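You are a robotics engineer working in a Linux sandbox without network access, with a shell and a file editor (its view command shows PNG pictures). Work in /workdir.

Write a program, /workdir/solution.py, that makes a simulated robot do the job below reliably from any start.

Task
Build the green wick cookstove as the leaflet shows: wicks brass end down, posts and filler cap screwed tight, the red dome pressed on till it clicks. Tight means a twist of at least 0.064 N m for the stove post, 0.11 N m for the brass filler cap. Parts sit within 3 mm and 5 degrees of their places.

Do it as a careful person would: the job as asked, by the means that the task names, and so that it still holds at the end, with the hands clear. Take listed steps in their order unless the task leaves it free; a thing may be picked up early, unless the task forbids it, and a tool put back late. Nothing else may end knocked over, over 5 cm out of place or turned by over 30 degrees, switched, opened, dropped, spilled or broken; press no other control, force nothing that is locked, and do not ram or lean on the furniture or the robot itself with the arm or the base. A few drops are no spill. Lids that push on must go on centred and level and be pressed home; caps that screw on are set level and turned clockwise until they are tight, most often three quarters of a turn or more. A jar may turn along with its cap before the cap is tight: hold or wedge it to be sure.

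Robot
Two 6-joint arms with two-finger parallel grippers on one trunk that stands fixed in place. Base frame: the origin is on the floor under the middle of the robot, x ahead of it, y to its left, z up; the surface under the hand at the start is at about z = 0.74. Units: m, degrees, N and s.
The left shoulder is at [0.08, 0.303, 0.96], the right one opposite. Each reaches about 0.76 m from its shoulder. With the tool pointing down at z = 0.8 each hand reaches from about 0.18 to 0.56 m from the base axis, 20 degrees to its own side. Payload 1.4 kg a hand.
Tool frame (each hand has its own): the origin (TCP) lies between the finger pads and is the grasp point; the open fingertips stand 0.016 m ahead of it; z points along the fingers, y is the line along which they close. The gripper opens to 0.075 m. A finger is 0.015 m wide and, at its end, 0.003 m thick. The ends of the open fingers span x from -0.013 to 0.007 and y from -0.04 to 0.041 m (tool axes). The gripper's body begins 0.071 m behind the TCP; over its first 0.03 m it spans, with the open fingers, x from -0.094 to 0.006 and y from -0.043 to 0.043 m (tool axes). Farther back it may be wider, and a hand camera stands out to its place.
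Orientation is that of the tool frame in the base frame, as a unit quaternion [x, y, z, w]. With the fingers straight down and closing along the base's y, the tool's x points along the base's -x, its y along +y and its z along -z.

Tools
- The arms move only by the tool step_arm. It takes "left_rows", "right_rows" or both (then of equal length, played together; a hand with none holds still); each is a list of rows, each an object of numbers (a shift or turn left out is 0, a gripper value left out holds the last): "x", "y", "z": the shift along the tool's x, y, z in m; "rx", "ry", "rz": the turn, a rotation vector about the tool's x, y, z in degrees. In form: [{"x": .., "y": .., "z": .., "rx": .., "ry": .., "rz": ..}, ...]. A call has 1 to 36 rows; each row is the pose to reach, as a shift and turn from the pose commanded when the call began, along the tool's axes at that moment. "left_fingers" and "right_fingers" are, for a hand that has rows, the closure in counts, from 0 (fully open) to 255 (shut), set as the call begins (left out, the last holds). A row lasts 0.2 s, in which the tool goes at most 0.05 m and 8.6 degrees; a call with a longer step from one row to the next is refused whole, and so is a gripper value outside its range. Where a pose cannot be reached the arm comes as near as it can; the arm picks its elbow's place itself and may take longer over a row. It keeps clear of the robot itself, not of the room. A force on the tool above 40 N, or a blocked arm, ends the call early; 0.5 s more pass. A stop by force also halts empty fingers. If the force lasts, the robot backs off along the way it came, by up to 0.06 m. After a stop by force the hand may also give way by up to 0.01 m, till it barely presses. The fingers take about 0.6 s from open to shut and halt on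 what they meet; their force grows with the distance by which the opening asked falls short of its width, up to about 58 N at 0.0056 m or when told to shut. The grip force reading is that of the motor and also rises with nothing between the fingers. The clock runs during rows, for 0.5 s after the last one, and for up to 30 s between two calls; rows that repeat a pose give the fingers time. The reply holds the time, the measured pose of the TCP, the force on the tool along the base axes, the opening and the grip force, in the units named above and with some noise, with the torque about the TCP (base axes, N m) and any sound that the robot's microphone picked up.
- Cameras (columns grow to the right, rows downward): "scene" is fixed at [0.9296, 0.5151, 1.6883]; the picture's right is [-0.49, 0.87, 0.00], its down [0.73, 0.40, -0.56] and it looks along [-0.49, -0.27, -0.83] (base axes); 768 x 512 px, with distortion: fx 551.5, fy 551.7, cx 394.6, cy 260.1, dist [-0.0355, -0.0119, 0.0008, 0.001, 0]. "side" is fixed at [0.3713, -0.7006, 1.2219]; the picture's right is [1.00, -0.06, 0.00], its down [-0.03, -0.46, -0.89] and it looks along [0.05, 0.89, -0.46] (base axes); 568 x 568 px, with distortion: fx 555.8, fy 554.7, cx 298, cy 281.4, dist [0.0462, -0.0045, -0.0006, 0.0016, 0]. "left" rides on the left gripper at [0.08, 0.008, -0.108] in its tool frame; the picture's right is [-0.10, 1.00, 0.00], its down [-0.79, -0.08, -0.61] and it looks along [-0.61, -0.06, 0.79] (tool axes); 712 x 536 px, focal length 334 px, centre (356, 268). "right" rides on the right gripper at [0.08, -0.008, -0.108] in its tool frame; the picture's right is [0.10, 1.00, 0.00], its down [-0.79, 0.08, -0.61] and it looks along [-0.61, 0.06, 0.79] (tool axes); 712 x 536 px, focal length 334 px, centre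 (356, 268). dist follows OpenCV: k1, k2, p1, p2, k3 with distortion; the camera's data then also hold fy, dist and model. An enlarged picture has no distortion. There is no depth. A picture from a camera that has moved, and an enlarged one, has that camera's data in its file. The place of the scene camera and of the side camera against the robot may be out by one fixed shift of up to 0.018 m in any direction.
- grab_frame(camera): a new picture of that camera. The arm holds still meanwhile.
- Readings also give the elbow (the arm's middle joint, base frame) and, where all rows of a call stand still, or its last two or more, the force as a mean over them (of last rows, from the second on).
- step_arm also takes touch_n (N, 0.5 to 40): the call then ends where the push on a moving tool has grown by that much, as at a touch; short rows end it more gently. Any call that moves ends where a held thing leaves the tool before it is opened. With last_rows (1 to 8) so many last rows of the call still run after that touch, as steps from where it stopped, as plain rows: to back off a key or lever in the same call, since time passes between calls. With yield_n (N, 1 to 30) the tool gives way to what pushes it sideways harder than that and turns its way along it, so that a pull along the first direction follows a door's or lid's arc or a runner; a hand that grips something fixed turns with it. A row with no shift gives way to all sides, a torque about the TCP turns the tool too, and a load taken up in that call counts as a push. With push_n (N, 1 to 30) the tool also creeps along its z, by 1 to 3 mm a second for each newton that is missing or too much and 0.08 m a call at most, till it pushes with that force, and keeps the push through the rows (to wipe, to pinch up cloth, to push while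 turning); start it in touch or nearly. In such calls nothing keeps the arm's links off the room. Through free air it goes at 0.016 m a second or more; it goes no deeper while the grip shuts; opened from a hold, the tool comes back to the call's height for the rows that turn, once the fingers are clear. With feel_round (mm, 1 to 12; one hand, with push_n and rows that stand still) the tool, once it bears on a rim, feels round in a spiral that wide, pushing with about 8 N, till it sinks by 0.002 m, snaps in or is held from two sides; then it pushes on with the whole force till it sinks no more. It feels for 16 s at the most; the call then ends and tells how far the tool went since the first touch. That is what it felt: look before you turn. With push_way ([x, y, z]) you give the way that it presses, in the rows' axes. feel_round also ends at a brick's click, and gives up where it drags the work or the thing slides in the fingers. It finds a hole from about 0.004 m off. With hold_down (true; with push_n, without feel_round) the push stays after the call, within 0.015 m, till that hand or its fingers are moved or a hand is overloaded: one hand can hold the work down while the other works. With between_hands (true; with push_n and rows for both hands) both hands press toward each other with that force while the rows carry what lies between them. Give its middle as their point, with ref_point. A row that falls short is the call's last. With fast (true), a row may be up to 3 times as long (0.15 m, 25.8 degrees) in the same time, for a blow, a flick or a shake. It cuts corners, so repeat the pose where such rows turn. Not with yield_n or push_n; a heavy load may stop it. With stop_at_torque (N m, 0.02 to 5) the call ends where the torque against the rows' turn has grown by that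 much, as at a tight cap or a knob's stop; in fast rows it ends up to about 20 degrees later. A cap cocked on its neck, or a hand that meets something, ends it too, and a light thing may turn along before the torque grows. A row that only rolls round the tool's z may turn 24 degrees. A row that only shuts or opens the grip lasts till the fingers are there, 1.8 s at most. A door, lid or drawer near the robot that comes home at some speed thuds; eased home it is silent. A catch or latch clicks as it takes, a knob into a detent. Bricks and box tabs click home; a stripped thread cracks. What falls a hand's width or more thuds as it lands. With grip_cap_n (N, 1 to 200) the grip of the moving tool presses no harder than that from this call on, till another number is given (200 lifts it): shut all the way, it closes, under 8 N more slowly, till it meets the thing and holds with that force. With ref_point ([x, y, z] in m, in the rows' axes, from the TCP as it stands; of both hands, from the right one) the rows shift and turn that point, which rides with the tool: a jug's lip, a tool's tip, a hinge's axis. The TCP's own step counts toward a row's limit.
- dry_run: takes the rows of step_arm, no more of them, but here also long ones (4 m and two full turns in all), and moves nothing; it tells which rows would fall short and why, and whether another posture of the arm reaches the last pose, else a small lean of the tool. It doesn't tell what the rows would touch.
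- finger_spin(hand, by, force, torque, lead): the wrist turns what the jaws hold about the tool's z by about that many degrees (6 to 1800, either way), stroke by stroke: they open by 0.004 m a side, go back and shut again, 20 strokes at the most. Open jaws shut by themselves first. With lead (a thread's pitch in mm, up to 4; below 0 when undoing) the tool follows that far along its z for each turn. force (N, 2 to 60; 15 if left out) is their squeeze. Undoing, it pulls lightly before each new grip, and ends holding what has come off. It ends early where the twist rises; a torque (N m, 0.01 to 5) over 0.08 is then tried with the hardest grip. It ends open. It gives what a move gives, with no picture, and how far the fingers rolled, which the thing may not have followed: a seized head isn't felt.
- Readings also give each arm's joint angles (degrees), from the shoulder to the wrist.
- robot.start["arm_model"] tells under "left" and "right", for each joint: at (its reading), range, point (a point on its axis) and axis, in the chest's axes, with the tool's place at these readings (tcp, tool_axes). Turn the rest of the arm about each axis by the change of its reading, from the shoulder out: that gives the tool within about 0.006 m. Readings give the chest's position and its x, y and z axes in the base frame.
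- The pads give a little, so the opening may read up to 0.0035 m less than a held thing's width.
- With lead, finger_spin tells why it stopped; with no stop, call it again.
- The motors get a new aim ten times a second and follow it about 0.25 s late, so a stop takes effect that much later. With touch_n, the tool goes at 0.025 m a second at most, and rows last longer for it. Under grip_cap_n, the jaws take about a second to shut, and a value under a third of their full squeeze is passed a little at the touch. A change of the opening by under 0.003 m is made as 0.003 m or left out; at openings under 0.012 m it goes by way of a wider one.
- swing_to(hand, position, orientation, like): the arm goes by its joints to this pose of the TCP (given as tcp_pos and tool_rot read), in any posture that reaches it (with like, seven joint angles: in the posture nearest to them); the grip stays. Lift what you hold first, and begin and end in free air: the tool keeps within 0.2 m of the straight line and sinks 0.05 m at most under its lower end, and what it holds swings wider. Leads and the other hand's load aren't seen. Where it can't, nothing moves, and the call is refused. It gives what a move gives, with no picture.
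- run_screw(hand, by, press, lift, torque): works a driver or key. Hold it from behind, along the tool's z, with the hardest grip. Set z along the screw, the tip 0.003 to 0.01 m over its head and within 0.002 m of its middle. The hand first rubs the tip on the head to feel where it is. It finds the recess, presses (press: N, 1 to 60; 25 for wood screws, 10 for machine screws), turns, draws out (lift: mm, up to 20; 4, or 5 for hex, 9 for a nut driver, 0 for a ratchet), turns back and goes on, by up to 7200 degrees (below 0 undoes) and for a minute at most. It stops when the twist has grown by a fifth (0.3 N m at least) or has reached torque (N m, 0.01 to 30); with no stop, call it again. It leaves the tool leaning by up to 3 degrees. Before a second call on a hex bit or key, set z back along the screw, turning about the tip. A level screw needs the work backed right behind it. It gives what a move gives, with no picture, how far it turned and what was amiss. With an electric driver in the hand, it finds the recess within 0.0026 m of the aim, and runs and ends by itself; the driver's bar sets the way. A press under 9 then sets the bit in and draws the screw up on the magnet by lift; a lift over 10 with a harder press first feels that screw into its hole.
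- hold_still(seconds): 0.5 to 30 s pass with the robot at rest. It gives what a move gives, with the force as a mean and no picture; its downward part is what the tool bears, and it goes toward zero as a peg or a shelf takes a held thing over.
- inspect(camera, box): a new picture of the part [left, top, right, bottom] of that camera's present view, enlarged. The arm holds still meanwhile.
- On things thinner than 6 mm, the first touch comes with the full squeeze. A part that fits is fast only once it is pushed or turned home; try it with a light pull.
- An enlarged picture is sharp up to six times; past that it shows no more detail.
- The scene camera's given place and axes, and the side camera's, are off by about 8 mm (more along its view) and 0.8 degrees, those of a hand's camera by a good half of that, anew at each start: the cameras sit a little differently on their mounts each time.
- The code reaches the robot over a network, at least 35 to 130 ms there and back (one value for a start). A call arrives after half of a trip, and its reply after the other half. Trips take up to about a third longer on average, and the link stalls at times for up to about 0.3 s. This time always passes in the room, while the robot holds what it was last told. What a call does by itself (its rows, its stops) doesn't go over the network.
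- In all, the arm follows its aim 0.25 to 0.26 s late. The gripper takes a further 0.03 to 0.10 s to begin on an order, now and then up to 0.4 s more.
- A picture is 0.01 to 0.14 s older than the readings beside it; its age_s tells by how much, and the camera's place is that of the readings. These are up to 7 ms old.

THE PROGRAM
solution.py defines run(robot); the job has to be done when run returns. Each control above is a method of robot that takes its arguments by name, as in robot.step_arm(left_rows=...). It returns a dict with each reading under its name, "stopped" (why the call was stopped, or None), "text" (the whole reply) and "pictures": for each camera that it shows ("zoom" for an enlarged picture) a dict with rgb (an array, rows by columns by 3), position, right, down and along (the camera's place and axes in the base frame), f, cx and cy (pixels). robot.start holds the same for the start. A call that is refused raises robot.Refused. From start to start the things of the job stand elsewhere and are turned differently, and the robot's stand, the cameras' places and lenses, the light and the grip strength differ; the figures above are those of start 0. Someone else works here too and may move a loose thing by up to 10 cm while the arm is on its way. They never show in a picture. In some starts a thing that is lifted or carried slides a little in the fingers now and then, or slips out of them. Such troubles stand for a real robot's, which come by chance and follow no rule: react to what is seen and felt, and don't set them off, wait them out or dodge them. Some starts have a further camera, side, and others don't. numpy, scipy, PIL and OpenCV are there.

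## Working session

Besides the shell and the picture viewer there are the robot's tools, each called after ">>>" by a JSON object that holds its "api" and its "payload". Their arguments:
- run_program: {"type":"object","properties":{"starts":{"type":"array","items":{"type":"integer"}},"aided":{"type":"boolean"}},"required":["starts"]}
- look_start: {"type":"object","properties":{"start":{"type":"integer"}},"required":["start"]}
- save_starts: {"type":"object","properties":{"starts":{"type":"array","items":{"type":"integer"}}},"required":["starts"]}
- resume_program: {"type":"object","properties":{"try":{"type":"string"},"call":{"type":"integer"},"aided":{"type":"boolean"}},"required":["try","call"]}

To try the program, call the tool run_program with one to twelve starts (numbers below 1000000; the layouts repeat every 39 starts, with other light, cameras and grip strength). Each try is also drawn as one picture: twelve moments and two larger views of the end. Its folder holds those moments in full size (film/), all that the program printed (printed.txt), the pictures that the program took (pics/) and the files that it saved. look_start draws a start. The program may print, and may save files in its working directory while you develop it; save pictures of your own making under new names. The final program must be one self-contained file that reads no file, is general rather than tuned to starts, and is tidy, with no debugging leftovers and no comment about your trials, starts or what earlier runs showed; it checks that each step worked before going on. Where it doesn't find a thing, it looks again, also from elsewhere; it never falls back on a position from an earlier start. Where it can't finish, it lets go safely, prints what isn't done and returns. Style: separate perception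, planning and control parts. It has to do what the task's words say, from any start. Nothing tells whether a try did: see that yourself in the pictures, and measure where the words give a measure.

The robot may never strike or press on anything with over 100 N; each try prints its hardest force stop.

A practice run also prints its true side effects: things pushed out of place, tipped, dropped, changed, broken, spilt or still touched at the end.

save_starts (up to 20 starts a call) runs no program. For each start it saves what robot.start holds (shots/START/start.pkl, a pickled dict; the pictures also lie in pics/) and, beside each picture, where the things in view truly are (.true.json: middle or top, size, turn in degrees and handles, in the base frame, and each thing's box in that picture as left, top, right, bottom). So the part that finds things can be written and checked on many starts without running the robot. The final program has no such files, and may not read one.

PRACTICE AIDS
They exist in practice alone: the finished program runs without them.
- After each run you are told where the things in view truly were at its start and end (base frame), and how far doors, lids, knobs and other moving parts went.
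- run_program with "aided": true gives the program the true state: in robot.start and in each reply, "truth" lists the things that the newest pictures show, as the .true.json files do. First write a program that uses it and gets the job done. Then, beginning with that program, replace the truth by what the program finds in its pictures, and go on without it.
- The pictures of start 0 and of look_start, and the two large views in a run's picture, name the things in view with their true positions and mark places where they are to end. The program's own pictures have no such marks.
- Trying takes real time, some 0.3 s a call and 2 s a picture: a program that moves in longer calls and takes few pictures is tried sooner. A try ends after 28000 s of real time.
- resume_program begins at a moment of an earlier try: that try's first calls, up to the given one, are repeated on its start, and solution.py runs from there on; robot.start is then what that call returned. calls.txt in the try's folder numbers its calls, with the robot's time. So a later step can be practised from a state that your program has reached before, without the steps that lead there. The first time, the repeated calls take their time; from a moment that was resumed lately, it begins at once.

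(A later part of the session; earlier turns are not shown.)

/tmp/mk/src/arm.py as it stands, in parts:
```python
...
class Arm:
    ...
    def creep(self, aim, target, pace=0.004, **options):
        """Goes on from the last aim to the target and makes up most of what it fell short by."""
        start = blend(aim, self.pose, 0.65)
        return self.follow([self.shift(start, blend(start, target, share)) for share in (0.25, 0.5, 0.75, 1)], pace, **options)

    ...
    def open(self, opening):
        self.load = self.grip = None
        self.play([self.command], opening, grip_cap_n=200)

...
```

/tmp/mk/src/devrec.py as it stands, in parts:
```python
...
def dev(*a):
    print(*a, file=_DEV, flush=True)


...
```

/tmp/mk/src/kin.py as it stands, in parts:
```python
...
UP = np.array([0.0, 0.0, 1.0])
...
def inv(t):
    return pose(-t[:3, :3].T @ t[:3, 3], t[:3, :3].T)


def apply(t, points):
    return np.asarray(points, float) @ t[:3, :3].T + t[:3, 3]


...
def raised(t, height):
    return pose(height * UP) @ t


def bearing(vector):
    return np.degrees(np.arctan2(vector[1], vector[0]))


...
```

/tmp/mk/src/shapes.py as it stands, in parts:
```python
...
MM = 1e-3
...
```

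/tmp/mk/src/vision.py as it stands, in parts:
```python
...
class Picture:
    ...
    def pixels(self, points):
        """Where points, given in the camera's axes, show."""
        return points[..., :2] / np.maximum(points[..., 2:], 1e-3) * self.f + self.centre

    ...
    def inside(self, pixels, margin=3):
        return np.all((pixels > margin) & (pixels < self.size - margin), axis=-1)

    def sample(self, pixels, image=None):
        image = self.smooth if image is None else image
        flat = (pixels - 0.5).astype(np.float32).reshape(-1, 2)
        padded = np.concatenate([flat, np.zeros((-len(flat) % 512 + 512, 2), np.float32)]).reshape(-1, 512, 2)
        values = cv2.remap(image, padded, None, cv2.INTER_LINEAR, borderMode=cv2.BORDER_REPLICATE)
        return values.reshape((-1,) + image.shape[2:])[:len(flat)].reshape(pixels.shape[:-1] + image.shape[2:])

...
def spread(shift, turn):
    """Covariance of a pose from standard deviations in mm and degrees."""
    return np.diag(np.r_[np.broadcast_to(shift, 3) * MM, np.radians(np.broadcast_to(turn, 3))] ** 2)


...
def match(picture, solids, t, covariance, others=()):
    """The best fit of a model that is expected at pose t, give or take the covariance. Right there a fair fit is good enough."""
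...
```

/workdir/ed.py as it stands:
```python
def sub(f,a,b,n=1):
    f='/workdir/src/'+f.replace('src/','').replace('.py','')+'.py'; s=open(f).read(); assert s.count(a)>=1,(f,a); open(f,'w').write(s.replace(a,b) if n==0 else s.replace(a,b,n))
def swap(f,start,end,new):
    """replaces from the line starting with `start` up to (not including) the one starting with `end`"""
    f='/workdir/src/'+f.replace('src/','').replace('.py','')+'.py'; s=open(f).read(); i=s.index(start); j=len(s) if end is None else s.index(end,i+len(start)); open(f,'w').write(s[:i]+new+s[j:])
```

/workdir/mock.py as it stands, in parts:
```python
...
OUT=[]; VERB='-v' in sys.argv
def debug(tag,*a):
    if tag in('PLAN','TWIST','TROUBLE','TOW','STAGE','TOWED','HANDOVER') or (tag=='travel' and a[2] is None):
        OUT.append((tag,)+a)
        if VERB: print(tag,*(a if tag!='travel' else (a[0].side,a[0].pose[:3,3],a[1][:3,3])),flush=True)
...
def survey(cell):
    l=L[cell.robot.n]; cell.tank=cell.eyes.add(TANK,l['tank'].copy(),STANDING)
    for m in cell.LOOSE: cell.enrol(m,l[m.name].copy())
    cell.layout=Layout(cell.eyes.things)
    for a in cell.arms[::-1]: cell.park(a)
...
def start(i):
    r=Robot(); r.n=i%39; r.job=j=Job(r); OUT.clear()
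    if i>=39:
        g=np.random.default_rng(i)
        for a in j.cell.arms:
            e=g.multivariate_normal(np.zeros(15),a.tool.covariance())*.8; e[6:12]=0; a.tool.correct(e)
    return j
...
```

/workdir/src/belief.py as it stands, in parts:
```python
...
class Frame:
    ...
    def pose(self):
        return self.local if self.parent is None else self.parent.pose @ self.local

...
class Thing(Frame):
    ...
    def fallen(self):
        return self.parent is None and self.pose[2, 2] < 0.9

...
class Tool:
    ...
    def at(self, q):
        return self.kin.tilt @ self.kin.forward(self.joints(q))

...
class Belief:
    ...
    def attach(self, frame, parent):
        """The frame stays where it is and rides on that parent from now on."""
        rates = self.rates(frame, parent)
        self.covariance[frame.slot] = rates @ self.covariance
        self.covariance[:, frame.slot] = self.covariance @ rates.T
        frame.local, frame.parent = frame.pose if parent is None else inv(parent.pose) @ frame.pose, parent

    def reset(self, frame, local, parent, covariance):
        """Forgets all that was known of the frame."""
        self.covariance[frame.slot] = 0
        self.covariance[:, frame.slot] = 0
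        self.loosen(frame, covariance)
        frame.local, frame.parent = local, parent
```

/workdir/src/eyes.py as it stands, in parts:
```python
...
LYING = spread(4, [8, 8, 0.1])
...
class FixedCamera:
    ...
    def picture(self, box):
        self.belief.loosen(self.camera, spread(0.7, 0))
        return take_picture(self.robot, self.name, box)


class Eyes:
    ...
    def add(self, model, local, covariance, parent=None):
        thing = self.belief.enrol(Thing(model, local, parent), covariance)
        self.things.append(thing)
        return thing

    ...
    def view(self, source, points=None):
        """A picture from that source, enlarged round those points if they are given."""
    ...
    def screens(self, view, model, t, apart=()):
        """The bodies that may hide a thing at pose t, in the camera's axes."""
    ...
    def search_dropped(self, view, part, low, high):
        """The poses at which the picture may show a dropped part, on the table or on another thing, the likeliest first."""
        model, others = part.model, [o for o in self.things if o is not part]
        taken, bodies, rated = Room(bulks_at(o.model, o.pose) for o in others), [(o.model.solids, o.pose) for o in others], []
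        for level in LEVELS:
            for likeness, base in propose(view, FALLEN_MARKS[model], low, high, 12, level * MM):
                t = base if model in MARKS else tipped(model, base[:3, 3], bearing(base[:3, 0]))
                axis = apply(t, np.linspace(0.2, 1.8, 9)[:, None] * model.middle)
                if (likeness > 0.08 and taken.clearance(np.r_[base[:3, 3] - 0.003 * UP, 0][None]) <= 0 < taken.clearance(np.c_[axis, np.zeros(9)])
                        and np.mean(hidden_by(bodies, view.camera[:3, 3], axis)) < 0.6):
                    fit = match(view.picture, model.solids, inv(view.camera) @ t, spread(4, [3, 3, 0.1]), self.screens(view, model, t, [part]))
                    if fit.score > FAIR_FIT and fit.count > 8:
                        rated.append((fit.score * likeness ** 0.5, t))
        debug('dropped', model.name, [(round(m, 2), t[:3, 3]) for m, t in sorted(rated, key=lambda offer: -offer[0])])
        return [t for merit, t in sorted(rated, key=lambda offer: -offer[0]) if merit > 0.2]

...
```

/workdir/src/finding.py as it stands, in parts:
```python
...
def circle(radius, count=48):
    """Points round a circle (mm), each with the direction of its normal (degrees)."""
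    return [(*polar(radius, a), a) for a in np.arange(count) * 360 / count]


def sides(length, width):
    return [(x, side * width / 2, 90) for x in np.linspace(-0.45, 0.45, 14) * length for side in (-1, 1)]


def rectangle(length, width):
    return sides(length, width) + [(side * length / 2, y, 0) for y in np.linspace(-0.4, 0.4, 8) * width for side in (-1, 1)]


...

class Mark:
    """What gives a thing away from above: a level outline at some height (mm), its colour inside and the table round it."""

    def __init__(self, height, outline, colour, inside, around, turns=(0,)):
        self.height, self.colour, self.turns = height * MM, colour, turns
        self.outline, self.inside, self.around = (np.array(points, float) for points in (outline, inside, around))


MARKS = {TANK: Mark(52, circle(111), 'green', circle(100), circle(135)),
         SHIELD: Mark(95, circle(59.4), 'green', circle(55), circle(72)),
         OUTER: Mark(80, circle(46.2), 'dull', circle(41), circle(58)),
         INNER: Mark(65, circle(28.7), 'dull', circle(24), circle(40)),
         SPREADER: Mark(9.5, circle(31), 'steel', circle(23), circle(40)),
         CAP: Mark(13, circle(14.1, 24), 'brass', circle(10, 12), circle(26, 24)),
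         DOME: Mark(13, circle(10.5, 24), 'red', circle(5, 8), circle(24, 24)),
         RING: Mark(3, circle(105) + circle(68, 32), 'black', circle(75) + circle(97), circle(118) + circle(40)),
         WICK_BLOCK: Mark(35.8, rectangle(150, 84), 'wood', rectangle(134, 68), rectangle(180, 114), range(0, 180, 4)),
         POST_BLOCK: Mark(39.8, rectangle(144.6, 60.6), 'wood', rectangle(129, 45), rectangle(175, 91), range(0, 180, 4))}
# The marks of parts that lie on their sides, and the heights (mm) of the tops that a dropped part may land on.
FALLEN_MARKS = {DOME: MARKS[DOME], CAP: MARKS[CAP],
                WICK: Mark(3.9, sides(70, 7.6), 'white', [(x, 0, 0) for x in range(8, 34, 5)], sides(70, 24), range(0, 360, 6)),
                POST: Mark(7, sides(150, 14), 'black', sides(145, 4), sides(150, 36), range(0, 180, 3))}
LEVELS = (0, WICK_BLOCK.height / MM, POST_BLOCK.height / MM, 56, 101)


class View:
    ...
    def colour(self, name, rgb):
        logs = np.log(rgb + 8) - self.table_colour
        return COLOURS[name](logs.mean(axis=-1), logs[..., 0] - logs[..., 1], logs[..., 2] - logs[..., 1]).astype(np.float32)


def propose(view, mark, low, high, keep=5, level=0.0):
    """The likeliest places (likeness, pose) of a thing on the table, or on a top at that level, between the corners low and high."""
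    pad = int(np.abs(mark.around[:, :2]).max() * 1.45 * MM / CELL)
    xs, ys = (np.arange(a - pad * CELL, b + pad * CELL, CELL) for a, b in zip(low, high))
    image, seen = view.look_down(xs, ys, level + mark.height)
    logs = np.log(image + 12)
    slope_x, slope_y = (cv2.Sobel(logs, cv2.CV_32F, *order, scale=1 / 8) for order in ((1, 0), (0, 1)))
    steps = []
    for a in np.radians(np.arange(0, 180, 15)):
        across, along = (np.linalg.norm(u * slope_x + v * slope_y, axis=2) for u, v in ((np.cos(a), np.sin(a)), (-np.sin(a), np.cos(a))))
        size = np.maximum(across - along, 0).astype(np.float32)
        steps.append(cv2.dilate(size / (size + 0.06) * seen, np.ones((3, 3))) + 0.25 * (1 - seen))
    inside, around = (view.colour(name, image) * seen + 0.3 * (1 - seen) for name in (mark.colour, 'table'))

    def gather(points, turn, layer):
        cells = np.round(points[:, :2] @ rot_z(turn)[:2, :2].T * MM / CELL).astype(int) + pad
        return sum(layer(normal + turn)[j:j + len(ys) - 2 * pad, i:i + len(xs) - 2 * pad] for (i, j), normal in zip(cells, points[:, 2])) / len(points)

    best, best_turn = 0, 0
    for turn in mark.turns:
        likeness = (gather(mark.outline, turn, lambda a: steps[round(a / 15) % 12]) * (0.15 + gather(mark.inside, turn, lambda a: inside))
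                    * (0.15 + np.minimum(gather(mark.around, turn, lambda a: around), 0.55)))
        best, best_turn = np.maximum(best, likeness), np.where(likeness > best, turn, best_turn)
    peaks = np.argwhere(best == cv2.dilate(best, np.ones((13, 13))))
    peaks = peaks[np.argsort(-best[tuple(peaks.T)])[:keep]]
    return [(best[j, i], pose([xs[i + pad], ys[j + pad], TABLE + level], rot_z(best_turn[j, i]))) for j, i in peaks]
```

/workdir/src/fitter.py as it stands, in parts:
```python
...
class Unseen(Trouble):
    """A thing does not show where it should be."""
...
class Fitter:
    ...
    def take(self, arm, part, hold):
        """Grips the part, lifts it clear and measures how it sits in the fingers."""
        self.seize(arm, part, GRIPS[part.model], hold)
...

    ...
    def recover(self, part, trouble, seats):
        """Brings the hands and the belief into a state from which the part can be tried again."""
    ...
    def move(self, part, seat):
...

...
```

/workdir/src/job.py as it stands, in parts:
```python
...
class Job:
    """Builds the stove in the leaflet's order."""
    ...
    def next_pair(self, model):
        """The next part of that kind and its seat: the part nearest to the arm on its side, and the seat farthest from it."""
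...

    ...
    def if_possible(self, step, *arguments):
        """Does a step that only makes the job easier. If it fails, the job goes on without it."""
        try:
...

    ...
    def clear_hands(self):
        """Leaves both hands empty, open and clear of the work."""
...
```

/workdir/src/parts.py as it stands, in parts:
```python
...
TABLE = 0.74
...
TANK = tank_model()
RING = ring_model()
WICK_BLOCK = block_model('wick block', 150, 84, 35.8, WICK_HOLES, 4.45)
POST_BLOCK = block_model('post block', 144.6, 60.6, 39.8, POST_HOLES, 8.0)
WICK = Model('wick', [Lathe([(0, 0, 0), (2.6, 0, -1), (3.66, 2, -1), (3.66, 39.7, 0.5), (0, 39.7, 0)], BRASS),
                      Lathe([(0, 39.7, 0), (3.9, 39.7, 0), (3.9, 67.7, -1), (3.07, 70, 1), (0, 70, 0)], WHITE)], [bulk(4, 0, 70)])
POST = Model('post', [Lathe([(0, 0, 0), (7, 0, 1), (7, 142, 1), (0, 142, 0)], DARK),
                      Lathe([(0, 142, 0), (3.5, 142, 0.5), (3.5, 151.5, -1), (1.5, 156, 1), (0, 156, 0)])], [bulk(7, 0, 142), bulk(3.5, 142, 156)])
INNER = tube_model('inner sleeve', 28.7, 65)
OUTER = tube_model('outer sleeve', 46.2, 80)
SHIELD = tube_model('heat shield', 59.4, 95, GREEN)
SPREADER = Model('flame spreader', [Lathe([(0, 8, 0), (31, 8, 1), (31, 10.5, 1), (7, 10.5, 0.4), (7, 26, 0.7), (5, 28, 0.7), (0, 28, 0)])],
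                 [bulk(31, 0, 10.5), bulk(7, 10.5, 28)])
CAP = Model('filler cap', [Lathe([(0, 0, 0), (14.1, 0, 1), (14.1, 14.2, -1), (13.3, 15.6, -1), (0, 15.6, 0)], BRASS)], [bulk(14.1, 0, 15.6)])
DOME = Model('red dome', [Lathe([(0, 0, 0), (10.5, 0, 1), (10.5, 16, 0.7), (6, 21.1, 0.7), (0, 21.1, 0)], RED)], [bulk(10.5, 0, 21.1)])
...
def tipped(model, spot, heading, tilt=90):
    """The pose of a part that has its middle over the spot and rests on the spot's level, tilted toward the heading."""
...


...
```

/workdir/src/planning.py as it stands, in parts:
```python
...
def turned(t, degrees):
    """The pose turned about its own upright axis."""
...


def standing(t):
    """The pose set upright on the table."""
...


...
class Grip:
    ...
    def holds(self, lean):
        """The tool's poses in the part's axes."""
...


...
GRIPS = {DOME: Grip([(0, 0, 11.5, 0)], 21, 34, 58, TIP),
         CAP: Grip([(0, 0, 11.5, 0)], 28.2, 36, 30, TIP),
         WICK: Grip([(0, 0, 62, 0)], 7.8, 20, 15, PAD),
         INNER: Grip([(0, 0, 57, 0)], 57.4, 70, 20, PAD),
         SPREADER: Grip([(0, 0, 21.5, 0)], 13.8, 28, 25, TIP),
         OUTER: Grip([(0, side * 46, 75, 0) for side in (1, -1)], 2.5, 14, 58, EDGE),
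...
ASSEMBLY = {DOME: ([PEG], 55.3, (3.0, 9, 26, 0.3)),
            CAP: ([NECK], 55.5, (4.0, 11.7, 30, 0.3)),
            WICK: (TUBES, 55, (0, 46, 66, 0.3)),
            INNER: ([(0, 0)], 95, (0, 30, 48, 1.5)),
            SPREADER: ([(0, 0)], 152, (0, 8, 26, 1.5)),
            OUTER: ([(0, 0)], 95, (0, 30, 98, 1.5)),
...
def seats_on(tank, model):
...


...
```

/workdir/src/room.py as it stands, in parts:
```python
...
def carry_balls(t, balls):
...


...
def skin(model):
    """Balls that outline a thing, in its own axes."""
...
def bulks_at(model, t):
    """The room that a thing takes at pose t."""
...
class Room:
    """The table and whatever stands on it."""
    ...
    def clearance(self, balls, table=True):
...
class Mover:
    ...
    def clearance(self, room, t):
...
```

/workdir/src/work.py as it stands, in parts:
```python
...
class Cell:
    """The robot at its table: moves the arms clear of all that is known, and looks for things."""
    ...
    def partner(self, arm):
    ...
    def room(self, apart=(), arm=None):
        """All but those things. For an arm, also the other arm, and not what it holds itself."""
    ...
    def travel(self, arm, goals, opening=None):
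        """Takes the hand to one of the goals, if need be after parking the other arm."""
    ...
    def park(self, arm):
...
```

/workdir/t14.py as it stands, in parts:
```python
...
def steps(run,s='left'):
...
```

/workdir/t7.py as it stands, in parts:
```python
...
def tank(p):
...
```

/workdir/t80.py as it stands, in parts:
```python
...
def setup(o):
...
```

View /workdir/v/m.png

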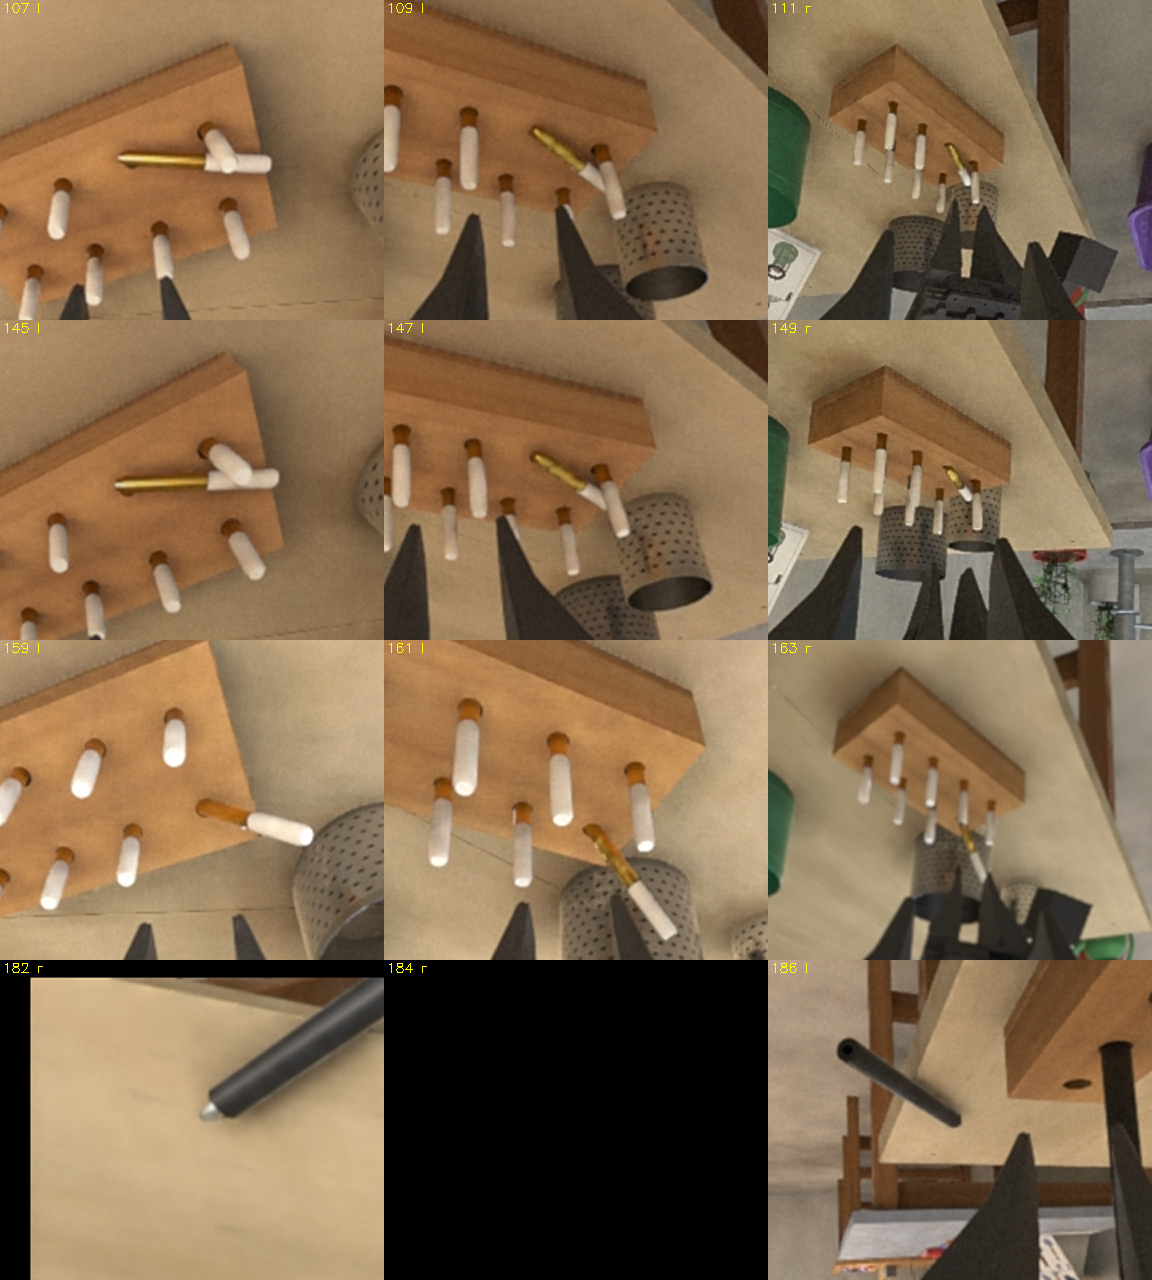

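```bash
cd /workdir && cat > t82.py <<'E'
from t80 import *
for o in fallen('runs/038_start4'):
    if o['n'] not in (107,109,111,145,147,149): continue
    E,part,src=setup(o); view=E.view(src); spot=np.array([.384,.338])
    r=propose(view,FALLEN_MARKS[WICK],spot-.02,spot+.02,3,35.8*MM)
    allr=propose(view,FALLEN_MARKS[WICK],spot-.22,spot+.22,12,35.8*MM)
    print(o['n'],[(round(float(l),2),(t[:2,3]*1e3).round().tolist(),round(bearing(t[:3,0]))) for l,t in r],'all',[round(float(l),2) for l,t in allr])
    l,base=r[0]; t=tipped(WICK,base[:3,3],bearing(base[:3,0]))
    others=[x for x in E.things if x is not part]
    taken=Room(bulks_at(x.model,x.pose) for x in others); axis=apply(t,np.linspace(0.2,1.8,9)[:,None]*WICK.middle)
    fit=match(view.picture,WICK.solids,inv(view.camera)@t,spread(4,[3,3,.1]),E.screens(view,WICK,t,[part]))
    px=view.picture.pixels(apply(fit.pose,np.linspace(0.2,1.8,9)[:,None]*WICK.middle)); rgb=view.picture.sample(px)
    logs=np.log(rgb+8)-view.table_colour
    print('   under',taken.clearance(np.r_[base[:3,3]-0.003*UP,0][None]),'axis',taken.clearance(np.c_[axis,np.zeros(9)]),'score %.2f n%d'%(fit.score,fit.count),'\n   l',logs.mean(1).round(2),'\n   r',(logs[:,0]-logs[:,1]).round(2),'\n   b',(logs[:,2]-logs[:,1]).round(2))
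E
python t82.py; sed -n 1,12p src/shapes.py; grep -n "ANY\b.*=\|WHITE.*=" src/shapes.py
```

```text
107 [(0.25, [386.0, 340.0], 84)] all [0.54, 0.43, 0.42, 0.41, 0.39, 0.38, 0.38, 0.37, 0.36, 0.34, 0.34, 0.33]
   under 0.0 axis 0.004074544086889009 score 0.83 n21 
   l [ 0.35  0.28  0.25  0.14 -0.07  0.43  0.47  0.35  0.41] 
   r [-0.07 -0.06 -0.02  0.03  0.09 -0.09 -0.11 -0.09 -0.11] 
   b [-0.06 -0.25 -0.21 -0.37 -0.5   0.17  0.18  0.17  0.18]
109 [(0.31, [390.0, 356.0], 78)] all [0.62, 0.58, 0.58, 0.49, 0.46, 0.41, 0.39, 0.39, 0.39, 0.36, 0.32, 0.3]
   under 0.0 axis 0.004074544086889009 score 0.60 n25 
   l [-0.64 -0.39 -0.41 -0.45  0.15  0.24  0.23  0.08  0.23] 
   r [ 0.15  0.12  0.09  0.09 -0.04 -0.07 -0.06 -0.02 -0.03] 
   b [-0.69 -0.56 -0.57 -0.55  0.05  0.14  0.13  0.08  0.09]
111 [(0.39, [390.0, 354.0], 84), (0.08, [402.0, 318.0], 30)] all [0.69, 0.49, 0.49, 0.48, 0.46, 0.44, 0.42, 0.42, 0.39, 0.39, 0.39, 0.36]
   under 0.0 axis 0.004074544086889009 score 0.94 n15 
   l [-0.22 -0.12 -0.07 -0.26 -0.19  0.03  0.26  0.34  0.47] 
   r [ 0.08  0.06  0.05  0.07  0.04 -0.02 -0.06 -0.09 -0.11] 
   b [-0.39 -0.37 -0.34 -0.43 -0.39 -0.14  0.15  0.18  0.19]
145 [(0.24, [384.0, 342.0], 84)] all [0.45, 0.43, 0.39, 0.38, 0.38, 0.38, 0.36, 0.34, 0.33, 0.32, 0.32, 0.31]
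   under 0.0 axis 0.0040186700065789616 score 0.76 n33 
   l [ 0.27  0.2   0.13  0.04 -0.12  0.33  0.32  0.48  0.34] 
   r [-0.07 -0.02 -0.01  0.07  0.07 -0.08 -0.08 -0.14 -0.09] 
   b [-0.22 -0.28 -0.32 -0.41 -0.47  0.15  0.14  0.2   0.15]
147 [(0.34, [390.0, 356.0], 84)] all [0.61, 0.49, 0.48, 0.47, 0.46, 0.44, 0.42, 0.41, 0.4, 0.38, 0.37, 0.37]
   under 0.0 axis 0.0040186700065789616 score 0.50 n28 
   l [-0.26 -0.16 -0.24 -0.06  0.32  0.28  0.24  0.09  0.25] 
   r [ 0.07  0.04  0.05 -0.   -0.08 -0.07 -0.06 -0.02 -0.04] 
   b [-0.49 -0.46 -0.45 -0.28  0.15  0.15  0.13  0.08  0.09]
149 [(0.34, [386.0, 356.0], 72)] all [0.7, 0.64, 0.57, 0.56, 0.55, 0.52, 0.51, 0.45, 0.45, 0.45, 0.44, 0.44]
   under 0.0 axis 0.0040186700065789616 score 0.86 n28 
   l [ 0.17  0.18 -0.08 -0.28 -0.38 -0.3   0.36  0.45  0.45] 
   r [ 0.01  0.    0.03  0.05  0.05  0.01 -0.07 -0.08 -0.08] 
   b [-0.3  -0.27 -0.34 -0.35 -0.32 -0.06  0.16  0.17  0.16]
from kin import *
from scipy.spatial import ConvexHull
from copy import copy

MM = 1e-3

# How the colour (r, g, b) steps when going from outside a thing's outline into it.
ANY, DARK, GREEN, WHITE, BRASS, RED = ((0, 0, 0), (-1, -1, -1), (-1, 1, 0), (0, 0, 1), (1, 0.3, -1.3), (1, -1, 0))


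class Edges:
    """Points on edges, with the edge's direction, the way out of the thing, a weight and a colour step."""
8:ANY, DARK, GREEN, WHITE, BRASS, RED = ((0, 0, 0), (-1, -1, -1), (-1, 1, 0), (0, 0, 1), (1, 0.3, -1.3), (1, -1, 0))
47:    def __init__(self, profile, step=ANY, at=(0, 0), sides=1.0, solid=True):
124:    def __init__(self, corners, step=ANY, weight=1.0, crease=0.0):
```

```bash
cd /workdir && python - <<'E'
from ed import *
swap('finding','class Mark:','LEVELS =','''class Mark:
    """What gives a thing away from above: a level outline at some height (mm), the table round it and its colours inside."""

    def __init__(self, height, outline, around, turns=(0,), **patches):
        self.height, self.outline, self.around, self.turns = height * MM, np.array(outline, float), np.array(around, float), turns
        self.patches = {colour: np.array(points, float) for colour, points in patches.items()}


MARKS = {TANK: Mark(52, circle(111), circle(135), green=circle(100)),
         SHIELD: Mark(95, circle(59.4), circle(72), green=circle(55)),
         OUTER: Mark(80, circle(46.2), circle(58), dull=circle(41)),
         INNER: Mark(65, circle(28.7), circle(40), dull=circle(24)),
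         SPREADER: Mark(9.5, circle(31), circle(40), steel=circle(23)),
         CAP: Mark(13, circle(14.1, 24), circle(26, 24), brass=circle(10, 12)),
         DOME: Mark(13, circle(10.5, 24), circle(24, 24), red=circle(5, 8)),
         RING: Mark(3, circle(105) + circle(68, 32), circle(118) + circle(40), black=circle(75) + circle(97)),
         WICK_BLOCK: Mark(35.8, rectangle(150, 84), rectangle(180, 114), range(0, 180, 4), wood=rectangle(134, 68)),
         POST_BLOCK: Mark(39.8, rectangle(144.6, 60.6), rectangle(175, 91), range(0, 180, 4), wood=rectangle(129, 45))}
# The marks of parts that lie on their sides, and the heights (mm) of the tops that a dropped part may land on.
FALLEN_MARKS = {DOME: MARKS[DOME], CAP: MARKS[CAP],
                WICK: Mark(3.9, sides(70, 7.6), sides(70, 24), range(0, 360, 6),
                           white=[(x, 0, 0) for x in range(9, 34, 4)], brass=[(x, 0, 0) for x in range(-31, 0, 4)]),
                POST: Mark(7, sides(150, 14), sides(150, 36), range(0, 180, 3), black=sides(145, 4))}
''')
sub('finding',"""    inside, around = (view.colour(name, image) * seen + 0.3 * (1 - seen) for name in (mark.colour, 'table'))
""","""    colours = {name: view.colour(name, image) * seen + 0.3 * (1 - seen) for name in (*mark.patches, 'table')}
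""")
sub('finding',"""        likeness = (gather(mark.outline, turn, lambda a: steps[round(a / 15) % 12]) * (0.15 + gather(mark.inside, turn, lambda a: inside))
                    * (0.15 + np.minimum(gather(mark.around, turn, lambda a: around), 0.55)))
""","""        likeness = gather(mark.outline, turn, lambda a: steps[round(a / 15) % 12])
        likeness *= 0.6 if level else 0.15 + np.minimum(gather(mark.around, turn, lambda a: colours['table']), 0.55)
        for name, points in mark.patches.items():
            likeness *= 0.15 + gather(points, turn, lambda a: colours[name])
""")
E
grep -n "class Mark" -A3 src/finding.py | head; grep -c LEVELS src/finding.py; python t82.py | grep all;  python t80.py runs/038_start4 runs/038_start19 | cut -c1-200
```

```text
36:class Mark:
37-    """What gives a thing away from above: a level outline at some height (mm), the table round it and its colours inside."""
38-
39-    def __init__(self, height, outline, around, turns=(0,), **patches):
1
107 [(0.67, [384.0, 340.0], 78)] all [0.67, 0.29, 0.26, 0.23, 0.2, 0.19, 0.16, 0.15, 0.14, 0.14, 0.13, 0.09]
109 [(0.57, [386.0, 342.0], 78)] all [0.57, 0.42, 0.37, 0.31, 0.28, 0.27, 0.25, 0.18, 0.17, 0.17, 0.12, 0.11]
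111 [(0.63, [386.0, 348.0], 78)] all [0.63, 0.38, 0.28, 0.28, 0.28, 0.25, 0.25, 0.25, 0.24, 0.23, 0.21, 0.18]
145 [(0.67, [384.0, 340.0], 78)] all [0.67, 0.31, 0.23, 0.2, 0.18, 0.16, 0.15, 0.14, 0.13, 0.13, 0.1, 0.07]
147 [(0.58, [386.0, 342.0], 78)] all [0.58, 0.35, 0.34, 0.32, 0.31, 0.27, 0.23, 0.2, 0.19, 0.18, 0.18, 0.16]
149 [(0.57, [388.0, 352.0], 78)] all [0.57, 0.52, 0.41, 0.36, 0.34, 0.33, 0.31, 0.28, 0.27, 0.26, 0.23, 0.19]
50 red dome right 0.4s [(0.68, [565.0, -98.0, 740.0])] truth [] last [563. -96.]
52 red dome right 0.5s [(0.71, [561.0, -96.0, 740.0]), (0.18, [489.0, 24.0, 841.0])] truth [] last [563. -96.]
54 red dome left 0.6s [(0.68, [569.0, -104.0, 740.0]), (0.26, [507.0, -52.0, 796.0]), (0.16, [455.0, -128.0, 740.0])] truth [] last [563. -96.]
69 filler cap right 0.6s [(0.72, [463.0, -142.0, 740.0]), (0.21, [501.0, 62.0, 841.0]), (0.17, [495.0, 38.0, 841.0]), (0.17, [425.0, -214.0, 780.0])] truth [] last [ 463. -140.]
71 filler cap right 0.6s [(0.69, [463.0, -142.0, 740.0]), (0.24, [561.0, 26.0, 841.0]), (0.24, [485.0, 30.0, 841.0]), (0.24, [531.0, -12.0, 841.0])] truth [] last [ 463. -140.]
73 filler cap left 0.6s [(0.76, [467.0, -146.0, 740.0]), (0.73, [447.0, -126.0, 740.0]), (0.2, [425.0, -192.0, 740.0]), (0.18, [389.0, -188.0, 740.0])] truth [] last [ 463. -140.]
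88 wick left 0.8s [] truth [] last [375. 346.]
90 wick left 0.9s [(0.3, [362.0, 326.0, 780.0]), (0.25, [359.0, 293.0, 780.0]), (0.2, [297.0, 357.0, 744.0]), (0.16, [303.0, 397.0, 744.0])] truth [] last [375. 346.]
92 wick right 0.9s [(0.36, [367.0, 338.0, 780.0]), (0.19, [299.0, 385.0, 744.0]), (0.17, [297.0, 351.0, 744.0])] truth [] last [375. 346.]
107 wick left 0.8s [(0.66, [377.0, 306.0, 780.0]), (0.24, [304.0, 413.0, 744.0])] truth [([384.0, 338.0, 780.0], 90)] last [388. 304.]
109 wick left 0.8s [(0.38, [379.0, 308.0, 780.0]), (0.18, [300.0, 388.0, 744.0])] truth [([384.0, 338.0, 780.0], 90)] last [388. 304.]
111 wick right 1.0s [(0.72, [379.0, 314.0, 780.0]), (0.28, [512.0, 79.0, 845.0]), (0.2, [298.0, 370.0, 744.0]), (0.19, [492.0, 67.0, 845.0])] truth [([384.0, 338.0, 780.0], 90)] last [388. 304.]
145 wick left 0.9s [(0.24, [482.0, 97.0, 845.0]), (0.22, [579.0, 75.0, 845.0])] truth [([384.0, 338.0, 780.0], 90)] last [398. 273.]
147 wick left 1.1s [(0.57, [378.0, 306.0, 780.0]), (0.32, [376.0, 261.0, 780.0]), (0.23, [507.0, 90.0, 845.0]), (0.18, [299.0, 390.0, 744.0])] truth [([384.0, 338.0, 780.0], 90)] last [398. 273.]
149 wick right 1.3s [(0.65, [380.0, 316.0, 780.0]), (0.32, [548.0, 96.0, 845.0]), (0.31, [516.0, 74.0, 845.0]), (0.3, [390.0, 272.0, 780.0])] truth [([384.0, 338.0, 780.0], 90)] last [398. 273.]
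164 wick left 1.0s [(0.23, [481.0, 89.0, 845.0]), (0.22, [519.0, 5.0, 845.0]), (0.19, [560.0, 10.0, 845.0])] truth [([384.0, 338.0, 780.0], 90)] last [404. 241.]
166 wick left 1.4s [(0.57, [378.0, 309.0, 780.0]), (0.34, [397.0, 234.0, 780.0]), (0.33, [381.0, 226.0, 780.0]), (0.27, [374.0, 255.0, 780.0])] truth [([384.0, 338.0, 780.0], 90)] last [404. 241.]
168 wick right 1.3s [(0.62, [380.0, 317.0, 780.0]), (0.33, [468.0, 52.0, 845.0]), (0.3, [472.0, 17.0, 845.0]), (0.29, [563.0, 27.0, 845.0])] truth [([384.0, 338.0, 780.0], 90)] last [404. 241.]
184 post right 1.3s [(0.2, [569.0, -114.0, 747.0]), (0.2, [542.0, -116.0, 747.0]), (0.19, [302.0, -226.0, 747.0]), (0.17, [548.0, -214.0, 747.0])] truth [([184.0, -289.0, 9.0], 92)] last [ 416. -268.]
186 post right 1.3s [(0.26, [693.0, -360.0, 747.0])] truth [([152.0, -307.0, 7.0], 90)] last [ 416. -268.]
188 post left 1.5s [(0.46, [304.0, -368.0, 747.0]), (0.4, [302.0, -566.0, 747.0]), (0.39, [663.0, -377.0, 747.0]), (0.3, [647.0, -363.0, 747.0])] truth [([152.0, -307.0, 7.0], 90)] last [ 416. -268.]
45 red dome right 0.4s [(0.6, [385.0, -91.0, 740.0]), (0.17, [537.0, -29.0, 796.0]), (0.15, [527.0, -37.0, 841.0])] truth [] last [389. -89.]
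47 red dome right 0.4s [(0.43, [391.0, -87.0, 740.0]), (0.15, [591.0, 43.0, 841.0]), (0.12, [303.0, -191.0, 740.0])] truth [] last [389. -89.]
49 red dome left 0.5s [(0.71, [389.0, -97.0, 740.0]), (0.66, [383.0, -77.0, 740.0])] truth [] last [389. -89.]
64 filler cap right 0.4s [(0.69, [453.0, -165.0, 740.0])] truth [] last [ 453. -163.]
66 filler cap right 0.7s [(0.62, [451.0, -163.0, 740.0]), (0.19, [391.0, -255.0, 780.0]), (0.15, [387.0, -97.0, 740.0]), (0.14, [527.0, 13.0, 841.0])] truth [] last [ 453. -163.]
68 filler cap left 0.5s [(0.77, [457.0, -167.0, 740.0]), (0.74, [439.0, -149.0, 740.0]), (0.19, [351.0, -161.0, 740.0])] truth [] last [ 453. -163.]
83 wick left 0.7s [(0.23, [350.0, 330.0, 780.0])] truth [] last [395. 319.]
85 wick left 0.9s [(0.31, [379.0, 309.0, 780.0]), (0.26, [301.0, 362.0, 744.0]), (0.22, [468.0, 425.0, 744.0]), (0.21, [304.0, 341.0, 744.0])] truth [] last [395. 319.]
87 wick right 1.0s [(0.3, [414.0, 355.0, 744.0]), (0.27, [390.0, 307.0, 780.0]), (0.2, [299.0, 214.0, 744.0]), (0.19, [300.0, 360.0, 744.0])] truth [] last [395. 319.]
102 wick left 0.8s [(0.15, [586.0, 85.0, 845.0])] truth [] last [404. 282.]
104 wick left 0.9s [(0.43, [393.0, 209.0, 780.0]), (0.37, [390.0, 274.0, 780.0]), (0.34, [385.0, 311.0, 780.0]), (0.34, [413.0, 345.0, 744.0])] truth [] last [404. 282.]
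106 wick right 0.9s [(0.28, [394.0, 269.0, 780.0]), (0.28, [294.0, 291.0, 744.0]), (0.18, [294.0, 303.0, 744.0])] truth [] last [404. 282.]
140 wick left 0.9s [(0.29, [552.0, 87.0, 845.0]), (0.21, [510.0, 65.0, 845.0])] truth [] last [413. 249.]
142 wick left 1.2s [(0.37, [392.0, 273.0, 780.0]), (0.36, [384.0, 312.0, 780.0]), (0.33, [412.0, 350.0, 744.0]), (0.28, [405.0, 242.0, 780.0])] truth [] last [413. 249.]
144 wick right 1.1s [(0.31, [387.0, 303.0, 780.0]), (0.3, [501.0, 21.0, 845.0]), (0.25, [549.0, 36.0, 845.0]), (0.24, [295.0, 282.0, 744.0])] truth [] last [413. 249.]
159 wick left 0.8s [(0.43, [423.0, 315.0, 780.0])] truth [([422.0, 346.0, 800.0], 36)] last [431. 325.]
161 wick left 1.0s [(0.45, [471.0, 275.0, 744.0]), (0.39, [401.0, 340.0, 744.0]), (0.36, [433.0, 255.0, 780.0]), (0.3, [384.0, 267.0, 780.0])] truth [([422.0, 346.0, 800.0], 36)] last [431. 325.]
163 wick right 1.0s [(0.37, [446.0, 371.0, 780.0]), (0.28, [410.0, 236.0, 780.0]), (0.26, [411.0, 351.0, 744.0]), (0.24, [292.0, 216.0, 744.0])] truth [([422.0, 346.0, 800.0], 36)] last [431. 325.]
182 post right 0.9s [(0.67, [365.0, -475.0, 747.0]), (0.21, [618.0, -319.0, 747.0])] truth [] last [ 375. -276.]
184 post right 1.0s [(0.49, [285.0, -138.0, 747.0]), (0.3, [187.0, -296.0, 747.0])] truth [] last [ 375. -276.]
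186 post left 1.0s [(0.62, [353.0, -471.0, 747.0]), (0.61, [366.0, -497.0, 747.0]), (0.34, [297.0, -316.0, 747.0]), (0.31, [301.0, -427.0, 747.0])] truth [] last [ 375. -276.]
```

```bash
cd /workdir && sed -i 's/if merit > 0.2\]/if merit > 0.33]/' src/eyes.py && cat > t83.py <<'E'
# mock: lay parts down and let the fitter stand them up
import sys; args=sys.argv[1:]; sys.argv=sys.argv[:1]
from mock import *
import mock
def dbg(tag,*a):
    if tag in('RIGHTING','TROUBLE'): OUT.append((tag,)+a)
S.debug=dbg
fa=Cell.find_again
def find_again(cell,thing):
    if thing.model not in FALLEN_MARKS: return fa(cell,thing)
    t=thing.pose; thing.seat=None
    m=apply(t,thing.model.middle)
    cell.belief.reset(thing,standing(t) if t[2,2]>.8 else tipped(thing.model,np.r_[m[:2],TABLE],bearing(t[:3,2])),None,LYING)
Cell.find_again=find_again
for i in map(int,args):
    g=np.random.default_rng(i); j=start(i); c=j.cell; c.survey(); j.seats={m:seats_on(c.tank,m) for m in ASSEMBLY}; j.if_possible(j.arrange)
    for model in (DOME,CAP,WICK,WICK,POST):
        part,seat=j.next_pair(model); room=c.room([part])
        while True:
            t=tipped(model,np.r_[part.pose[:2,3]+g.normal(0,.03 if model in(DOME,CAP) else .08,2),TABLE],g.uniform(0,360))
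            if room.clearance(carry_balls(t,skin(model)),table=False)>.004 and t[0,3]>.33: break
        c.belief.reset(part,t,None,LYING); part.seat=None; OUT.clear(); t0=time.time(); n0=c.robot.calls
        try: j.fitter.move(part,seat); res='OK'
        except Trouble as e: res='FAIL %s'%e; j.clear_hands()
        j.done.append(part)
        print(i,model.name,(t[:2,3]*1e3).round(),round(bearing(t[:3,2])),res,'calls',c.robot.calls-n0,'cpu %.0f'%(time.time()-t0),flush=True)
        seen=set()
        for o in OUT:
            if (o[0],str(o[1])) not in seen or o[0]=='RIGHTING': print('      ',*o); seen.add((o[0],str(o[1])))
E
export OMP_NUM_THREADS=1 OPENBLAS_NUM_THREADS=1; (timeout 500 python t83.py 31 > /tmp/a.txt 2>&1 &  timeout 500 python t83.py 4 > /tmp/b.txt 2>&1; wait); cat /tmp/a.txt /tmp/b.txt | cut -c1-220
```

```text
31 red dome [613.  -3.] -118 FAIL the red dome has fallen over and cannot be stood up calls 14 cpu 17
       TROUBLE the red dome has fallen over and cannot be stood up
31 filler cap [447.   7.] 14 OK calls 49 cpu 10
       RIGHTING filler cap left 5.6 [0.456 0.009 0.764] lean 6 (array([0.457, 0.017, 0.764]), 6)
       RIGHTING filler cap right 4.4 [0.459 0.013 0.763] lean -20 (array([ 0.491, -0.025,  0.763]), 50)
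31 wick [381. 483.] -6 OK calls 56 cpu 7
       RIGHTING wick left 8.7 [0.444 0.477 0.757] lean 0 (array([ 0.451, -0.036,  0.757]), 0)
       RIGHTING wick left 4.0 [ 0.448 -0.038  0.758] lean -25 seat
31 wick [370. 388.] 109 OK calls 47 cpu 4
       RIGHTING wick left 2.0 [0.348 0.451 0.758] lean -25 seat
31 post [ 420. -231.] -37 OK calls 25 cpu 3
       RIGHTING post right 1.1 [ 0.502 -0.293  0.758] lean -10 seat
4 red dome [532. -98.] -9 OK calls 47 cpu 8
       RIGHTING red dome right 3.1 [ 0.541 -0.099  0.76 ] lean 18 (array([ 0.399, -0.148,  0.76 ]), 18)
       RIGHTING red dome right 2.1 [ 0.405 -0.148  0.759] lean -20 (array([ 0.553, -0.128,  0.764]), 50)
4 filler cap [ 497. -185.] 136 OK calls 34 cpu 6
       RIGHTING filler cap right 6.7 [ 0.489 -0.176  0.764] lean -10 (array([ 0.534, -0.128,  0.764]), 50)
4 wick [525. 198.] -180 FAIL the wick has fallen over and cannot be stood up calls 8 cpu 20
       TROUBLE the wick has fallen over and cannot be stood up
4 wick [361. 267.] 138 FAIL the wick has fallen over and cannot be stood up calls 14 cpu 22
       TROUBLE the wick has fallen over and cannot be stood up
4 post [ 389. -105.] -178 OK calls 21 cpu 3
       RIGHTING post left 4.9 [ 0.314 -0.107  0.758] lean -20 seat
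```

```bash
cd /workdir && ls runs/037_start148 | head -20; grep -n 'CHECKPOINT\|TROUBLE\|PLAN\|STAGE\|TOW\|EXC' runs/037_start148/dev.txt | cut -c1-200; sed -n 118,130p runs/037_start148/calls.txt | cut -c1-200; cat src/exp25.py src/exp23.py
```

```text
calls.txt
ck_33.pkl
ck_81.pkl
dev.txt
film
film.png
log.pkl
pics
printed.txt
solution.py
start.pkl
23:CHECKPOINT arrange 33
24:[33 43 138] STAGE flame spreader [0.47 0.6 ]
25:[33 43 139] PLAN flame spreader left 0.12 16 -20
52:[62 47 230] TOW tank left [-76. -44.] 27 [(array([0.68, 0.15]), -11), (array([0.52, 0.15]), -30)]
60:[81 51 278] TOWED [6.47 9.25 0.   0.   0.   1.59] [0.53 0.16] -29
61:CHECKPOINT red dome 81
62:[81 59 286] STAGE red dome [ 0.47 -0.06]
63:[81 59 286] PLAN red dome right 2.21 40 20
86:[113 62 343] PLAN red dome left 2.57 28 -40
93:[126 63 366] TROUBLE the red dome slipped out of the fingers
98:[135 64 380] TROUBLE no arm can take the red dome to its place
99:[137 64 384] TROUBLE no arm can take the red dome to its place
100:[139 65 388] TROUBLE no arm can take the red dome to its place
101:[141 65 392] TROUBLE no arm can take the red dome to its place
102:[143 66 394] TROUBLE no arm can take the red dome to its place
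103:[145 66 397] EXCEPTION Traceback (most recent call last):
118 195.9 s inspect
119 196.8 s step_arm
120 197.7 s step_arm
121 198.6 s step_arm
122 199.4 s step_arm
123 201.0 s step_arm
124 202.4 s step_arm
125 202.4 s inspect
126 204.1 s step_arm
127 205.7 s step_arm
128 206.7 s step_arm
129 208.5 s step_arm
130 211.3 s step_arm
def test(robot):
    job = Job(robot)
    Job.to_do = lambda self: [INNER, OUTER, POST, POST, POST][len(self.done):]
    Fitter.tighten = lambda *a: None
    Job.tow_ring = lambda *a: None
    job.run()
def test(robot):
    job = Job(robot)
    Job.to_do = lambda self: [INNER, OUTER, POST, SHIELD][len(self.done):]
    Fitter.tighten = lambda *a: None
    Job.arrange = lambda *a: None
    job.run()
```

```bash
cd /workdir && cat > src/exp27.py <<'E'
def test(robot):
    job = Job(robot); cell, f = job.cell, job.fitter
    cell.survey()
    job.seats = {model: seats_on(cell.tank, model) for model in ASSEMBLY}
    job.if_possible(job.arrange)
    debug('checkpoint', 'arranged', job)
    rnd = np.random.default_rng(int(cell.tank.pose[0, 3] * 1e3))
    for model in (DOME, CAP, WICK):
        try:
            part, seat = job.next_pair(model)
            job.if_possible(job.fetch, part, seat)
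            spots = [s.pose[:3, 3] for s in cell.layout.spots(part, seat.pose, seat.rise)]
            best = np.inf,
            for arm in cell.arms:
                reach, grip = cell.reach(arm, [part]), GRIPS[model]
                for lean in (44, 52, 60):
                    hold = grip.holds(lean)[0]
                    c1, t1 = reach.at(part.pose, hold, grip, 0.06)
                    c2, t2 = reach.best([tipped(model, s + 0.012 * UP, h, 78) @ turned(np.eye(4), k) @ hold for s in spots for h in range(0, 360, 20) for k in (0, 180)], 0.03, grip.opening)
                    if c1 + c2 < best[0]: best = c1 + c2, arm, t1, t2
            _, arm, t1, t2 = best
            cell.park(cell.partner(arm))
            def lay():
                f.take(arm, part, inv(part.pose) @ t1)
                cell.travel(arm, [raised(t2, 0.04)])
                arm.creep(arm.pose, t2, 0.008)
                f.belief.attach(part, None)
                arm.open(GRIPS[model].opening)
                dev('LAID', model.name, part.pose[:3, 3], part.pose[:3, 2])
                raise Unseen(part)
            try: lay()
            except Trouble as e:
                debug('checkpoint', 'laid', (job, part, seat))
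                f.recover(part, e, [seat])
            debug('truth', model.name)
            f.move(part, seat)
            job.done.append(part)
            dev('DONE', model.name)
        except Exception as e:
            debug('exception', e)
            job.clear_hands()
E
python build.py devrec exp0 exp27
```

```text
2849 solution.py
```

>>> {"api": "run_program", "payload": {"starts": [148,4], "aided": true}}

```text
start 148: the program ran to its end; ended at 2176 s after 2247 calls; force stops 0; side effects: none; picture: runs/039_start148/film.png
truly, at the start (base frame, m): green stove tank middle [0.679, 0.152, 0.792], turned -11.0 degrees; stove wick middle [0.512, 0.444, 0.783], turned -101.0 degrees; stove wick middle [0.505, 0.408, 0.783], turned -101.0 degrees; stove wick middle [0.498, 0.373, 0.783], turned -101.0 degrees; stove wick middle [0.491, 0.338, 0.783], turned -101.0 degrees; stove wick middle [0.551, 0.436, 0.783], turned -101.0 degrees; stove wick middle [0.544, 0.401, 0.783], turned -101.0 degrees; stove wick middle [0.537, 0.365, 0.783], turned -101.0 degrees; stove wick middle [0.53, 0.33, 0.783], turned -101.0 degrees; inner burner sleeve middle [0.635, 0.523, 0.772], turned -4.0 degrees; outer burner sleeve middle [0.742, 0.589, 0.78], turned 82.0 degrees; green heat shield middle [0.681, 0.386, 0.787], turned 147.0 degrees; flame spreader middle [0.467, 0.191, 0.754], turned -14.0 degrees; black pot ring middle [0.745, -0.197, 0.752], turned 108.0 degrees; stove post middle [0.51, -0.141, 0.826], turned -95.0 degrees; stove post middle [0.506, -0.185, 0.826], turned -95.0 degrees
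truly, at the end (base frame, m): green stove tank middle [0.526, 0.158, 0.792], turned -29.0 degrees; stove wick middle [0.512, 0.444, 0.783], turned -101.0 degrees; stove wick middle [0.505, 0.408, 0.783], turned -101.0 degrees; stove wick middle [0.498, 0.373, 0.783], turned -101.0 degrees; stove wick middle [0.491, 0.338, 0.783], turned -101.0 degrees; stove wick middle [0.551, 0.436, 0.783], turned -101.0 degrees; stove wick middle [0.544, 0.401, 0.783], turned -101.0 degrees; stove wick middle [0.537, 0.365, 0.783], turned -101.0 degrees; stove wick middle [0.53, 0.33, 0.783], turned -101.0 degrees; inner burner sleeve middle [0.635, 0.523, 0.772], turned -4.0 degrees; outer burner sleeve middle [0.742, 0.589, 0.78], turned 82.0 degrees; green heat shield middle [0.713, 0.336, 0.787], turned 151.0 degrees; flame spreader middle [0.472, 0.599, 0.754], turned 38.0 degrees; black pot ring middle [0.745, -0.197, 0.752], turned 108.0 degrees; stove post middle [0.51, -0.141, 0.826], turned -95.0 degrees; stove post middle [0.506, -0.185, 0.826], turned -95.0 degrees

start 4: the program ran to its end; ended at 1321 s after 1280 calls; force stops 0; side effects: none; picture: runs/039_start4/film.png
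truly, at the start (base frame, m): green stove tank middle [0.535, 0.05, 0.792], turned -90.0 degrees; stove wick middle [0.372, 0.344, 0.783], turned -73.0 degrees; stove wick middle [0.382, 0.31, 0.783], turned -73.0 degrees; stove wick middle [0.393, 0.275, 0.783], turned -73.0 degrees; stove wick middle [0.403, 0.241, 0.783], turned -73.0 degrees; stove wick middle [0.41, 0.356, 0.783], turned -73.0 degrees; stove wick middle [0.421, 0.321, 0.783], turned -73.0 degrees; stove wick middle [0.431, 0.287, 0.783], turned -73.0 degrees; stove wick middle [0.442, 0.252, 0.783], turned -73.0 degrees; inner burner sleeve middle [0.416, 0.457, 0.772], turned 171.0 degrees; outer burner sleeve middle [0.531, 0.533, 0.78], turned 160.0 degrees; green heat shield middle [0.577, 0.25, 0.787], turned -79.0 degrees; flame spreader middle [0.371, 0.069, 0.754], turned 83.0 degrees; black pot ring middle [0.643, -0.263, 0.752], turned 174.0 degrees; stove post middle [0.411, -0.227, 0.826], turned -88.0 degrees; stove post middle [0.412, -0.272, 0.826], turned -88.0 degrees
truly, at the end (base frame, m): green stove tank middle [0.448, 0.019, 0.792], turned -119.0 degrees; stove wick middle [0.472, -0.011, 0.83], turned -85.0 degrees; stove wick middle [0.382, 0.31, 0.783], turned -73.0 degrees; stove wick middle [0.393, 0.275, 0.783], turned -73.0 degrees; stove wick middle [0.403, 0.241, 0.783], turned -73.0 degrees; stove wick middle [0.41, 0.356, 0.783], turned -73.0 degrees; stove wick middle [0.421, 0.321, 0.783], turned -73.0 degrees; stove wick middle [0.431, 0.287, 0.783], turned -73.0 degrees; stove wick middle [0.442, 0.252, 0.783], turned -73.0 degrees; inner burner sleeve middle [0.416, 0.457, 0.772], turned 171.0 degrees; outer burner sleeve middle [0.531, 0.533,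 0.78], turned 160.0 degrees; green heat shield middle [0.577, 0.25, 0.787], turned -79.0 degrees; flame spreader middle [0.519, 0.39, 0.754], turned 130.0 degrees; black pot ring middle [0.641, -0.263, 0.752], turned 175.0 degrees; stove post middle [0.411, -0.227, 0.826], turned -88.0 degrees; stove post middle [0.412, -0.272, 0.826], turned -88.0 degrees
```

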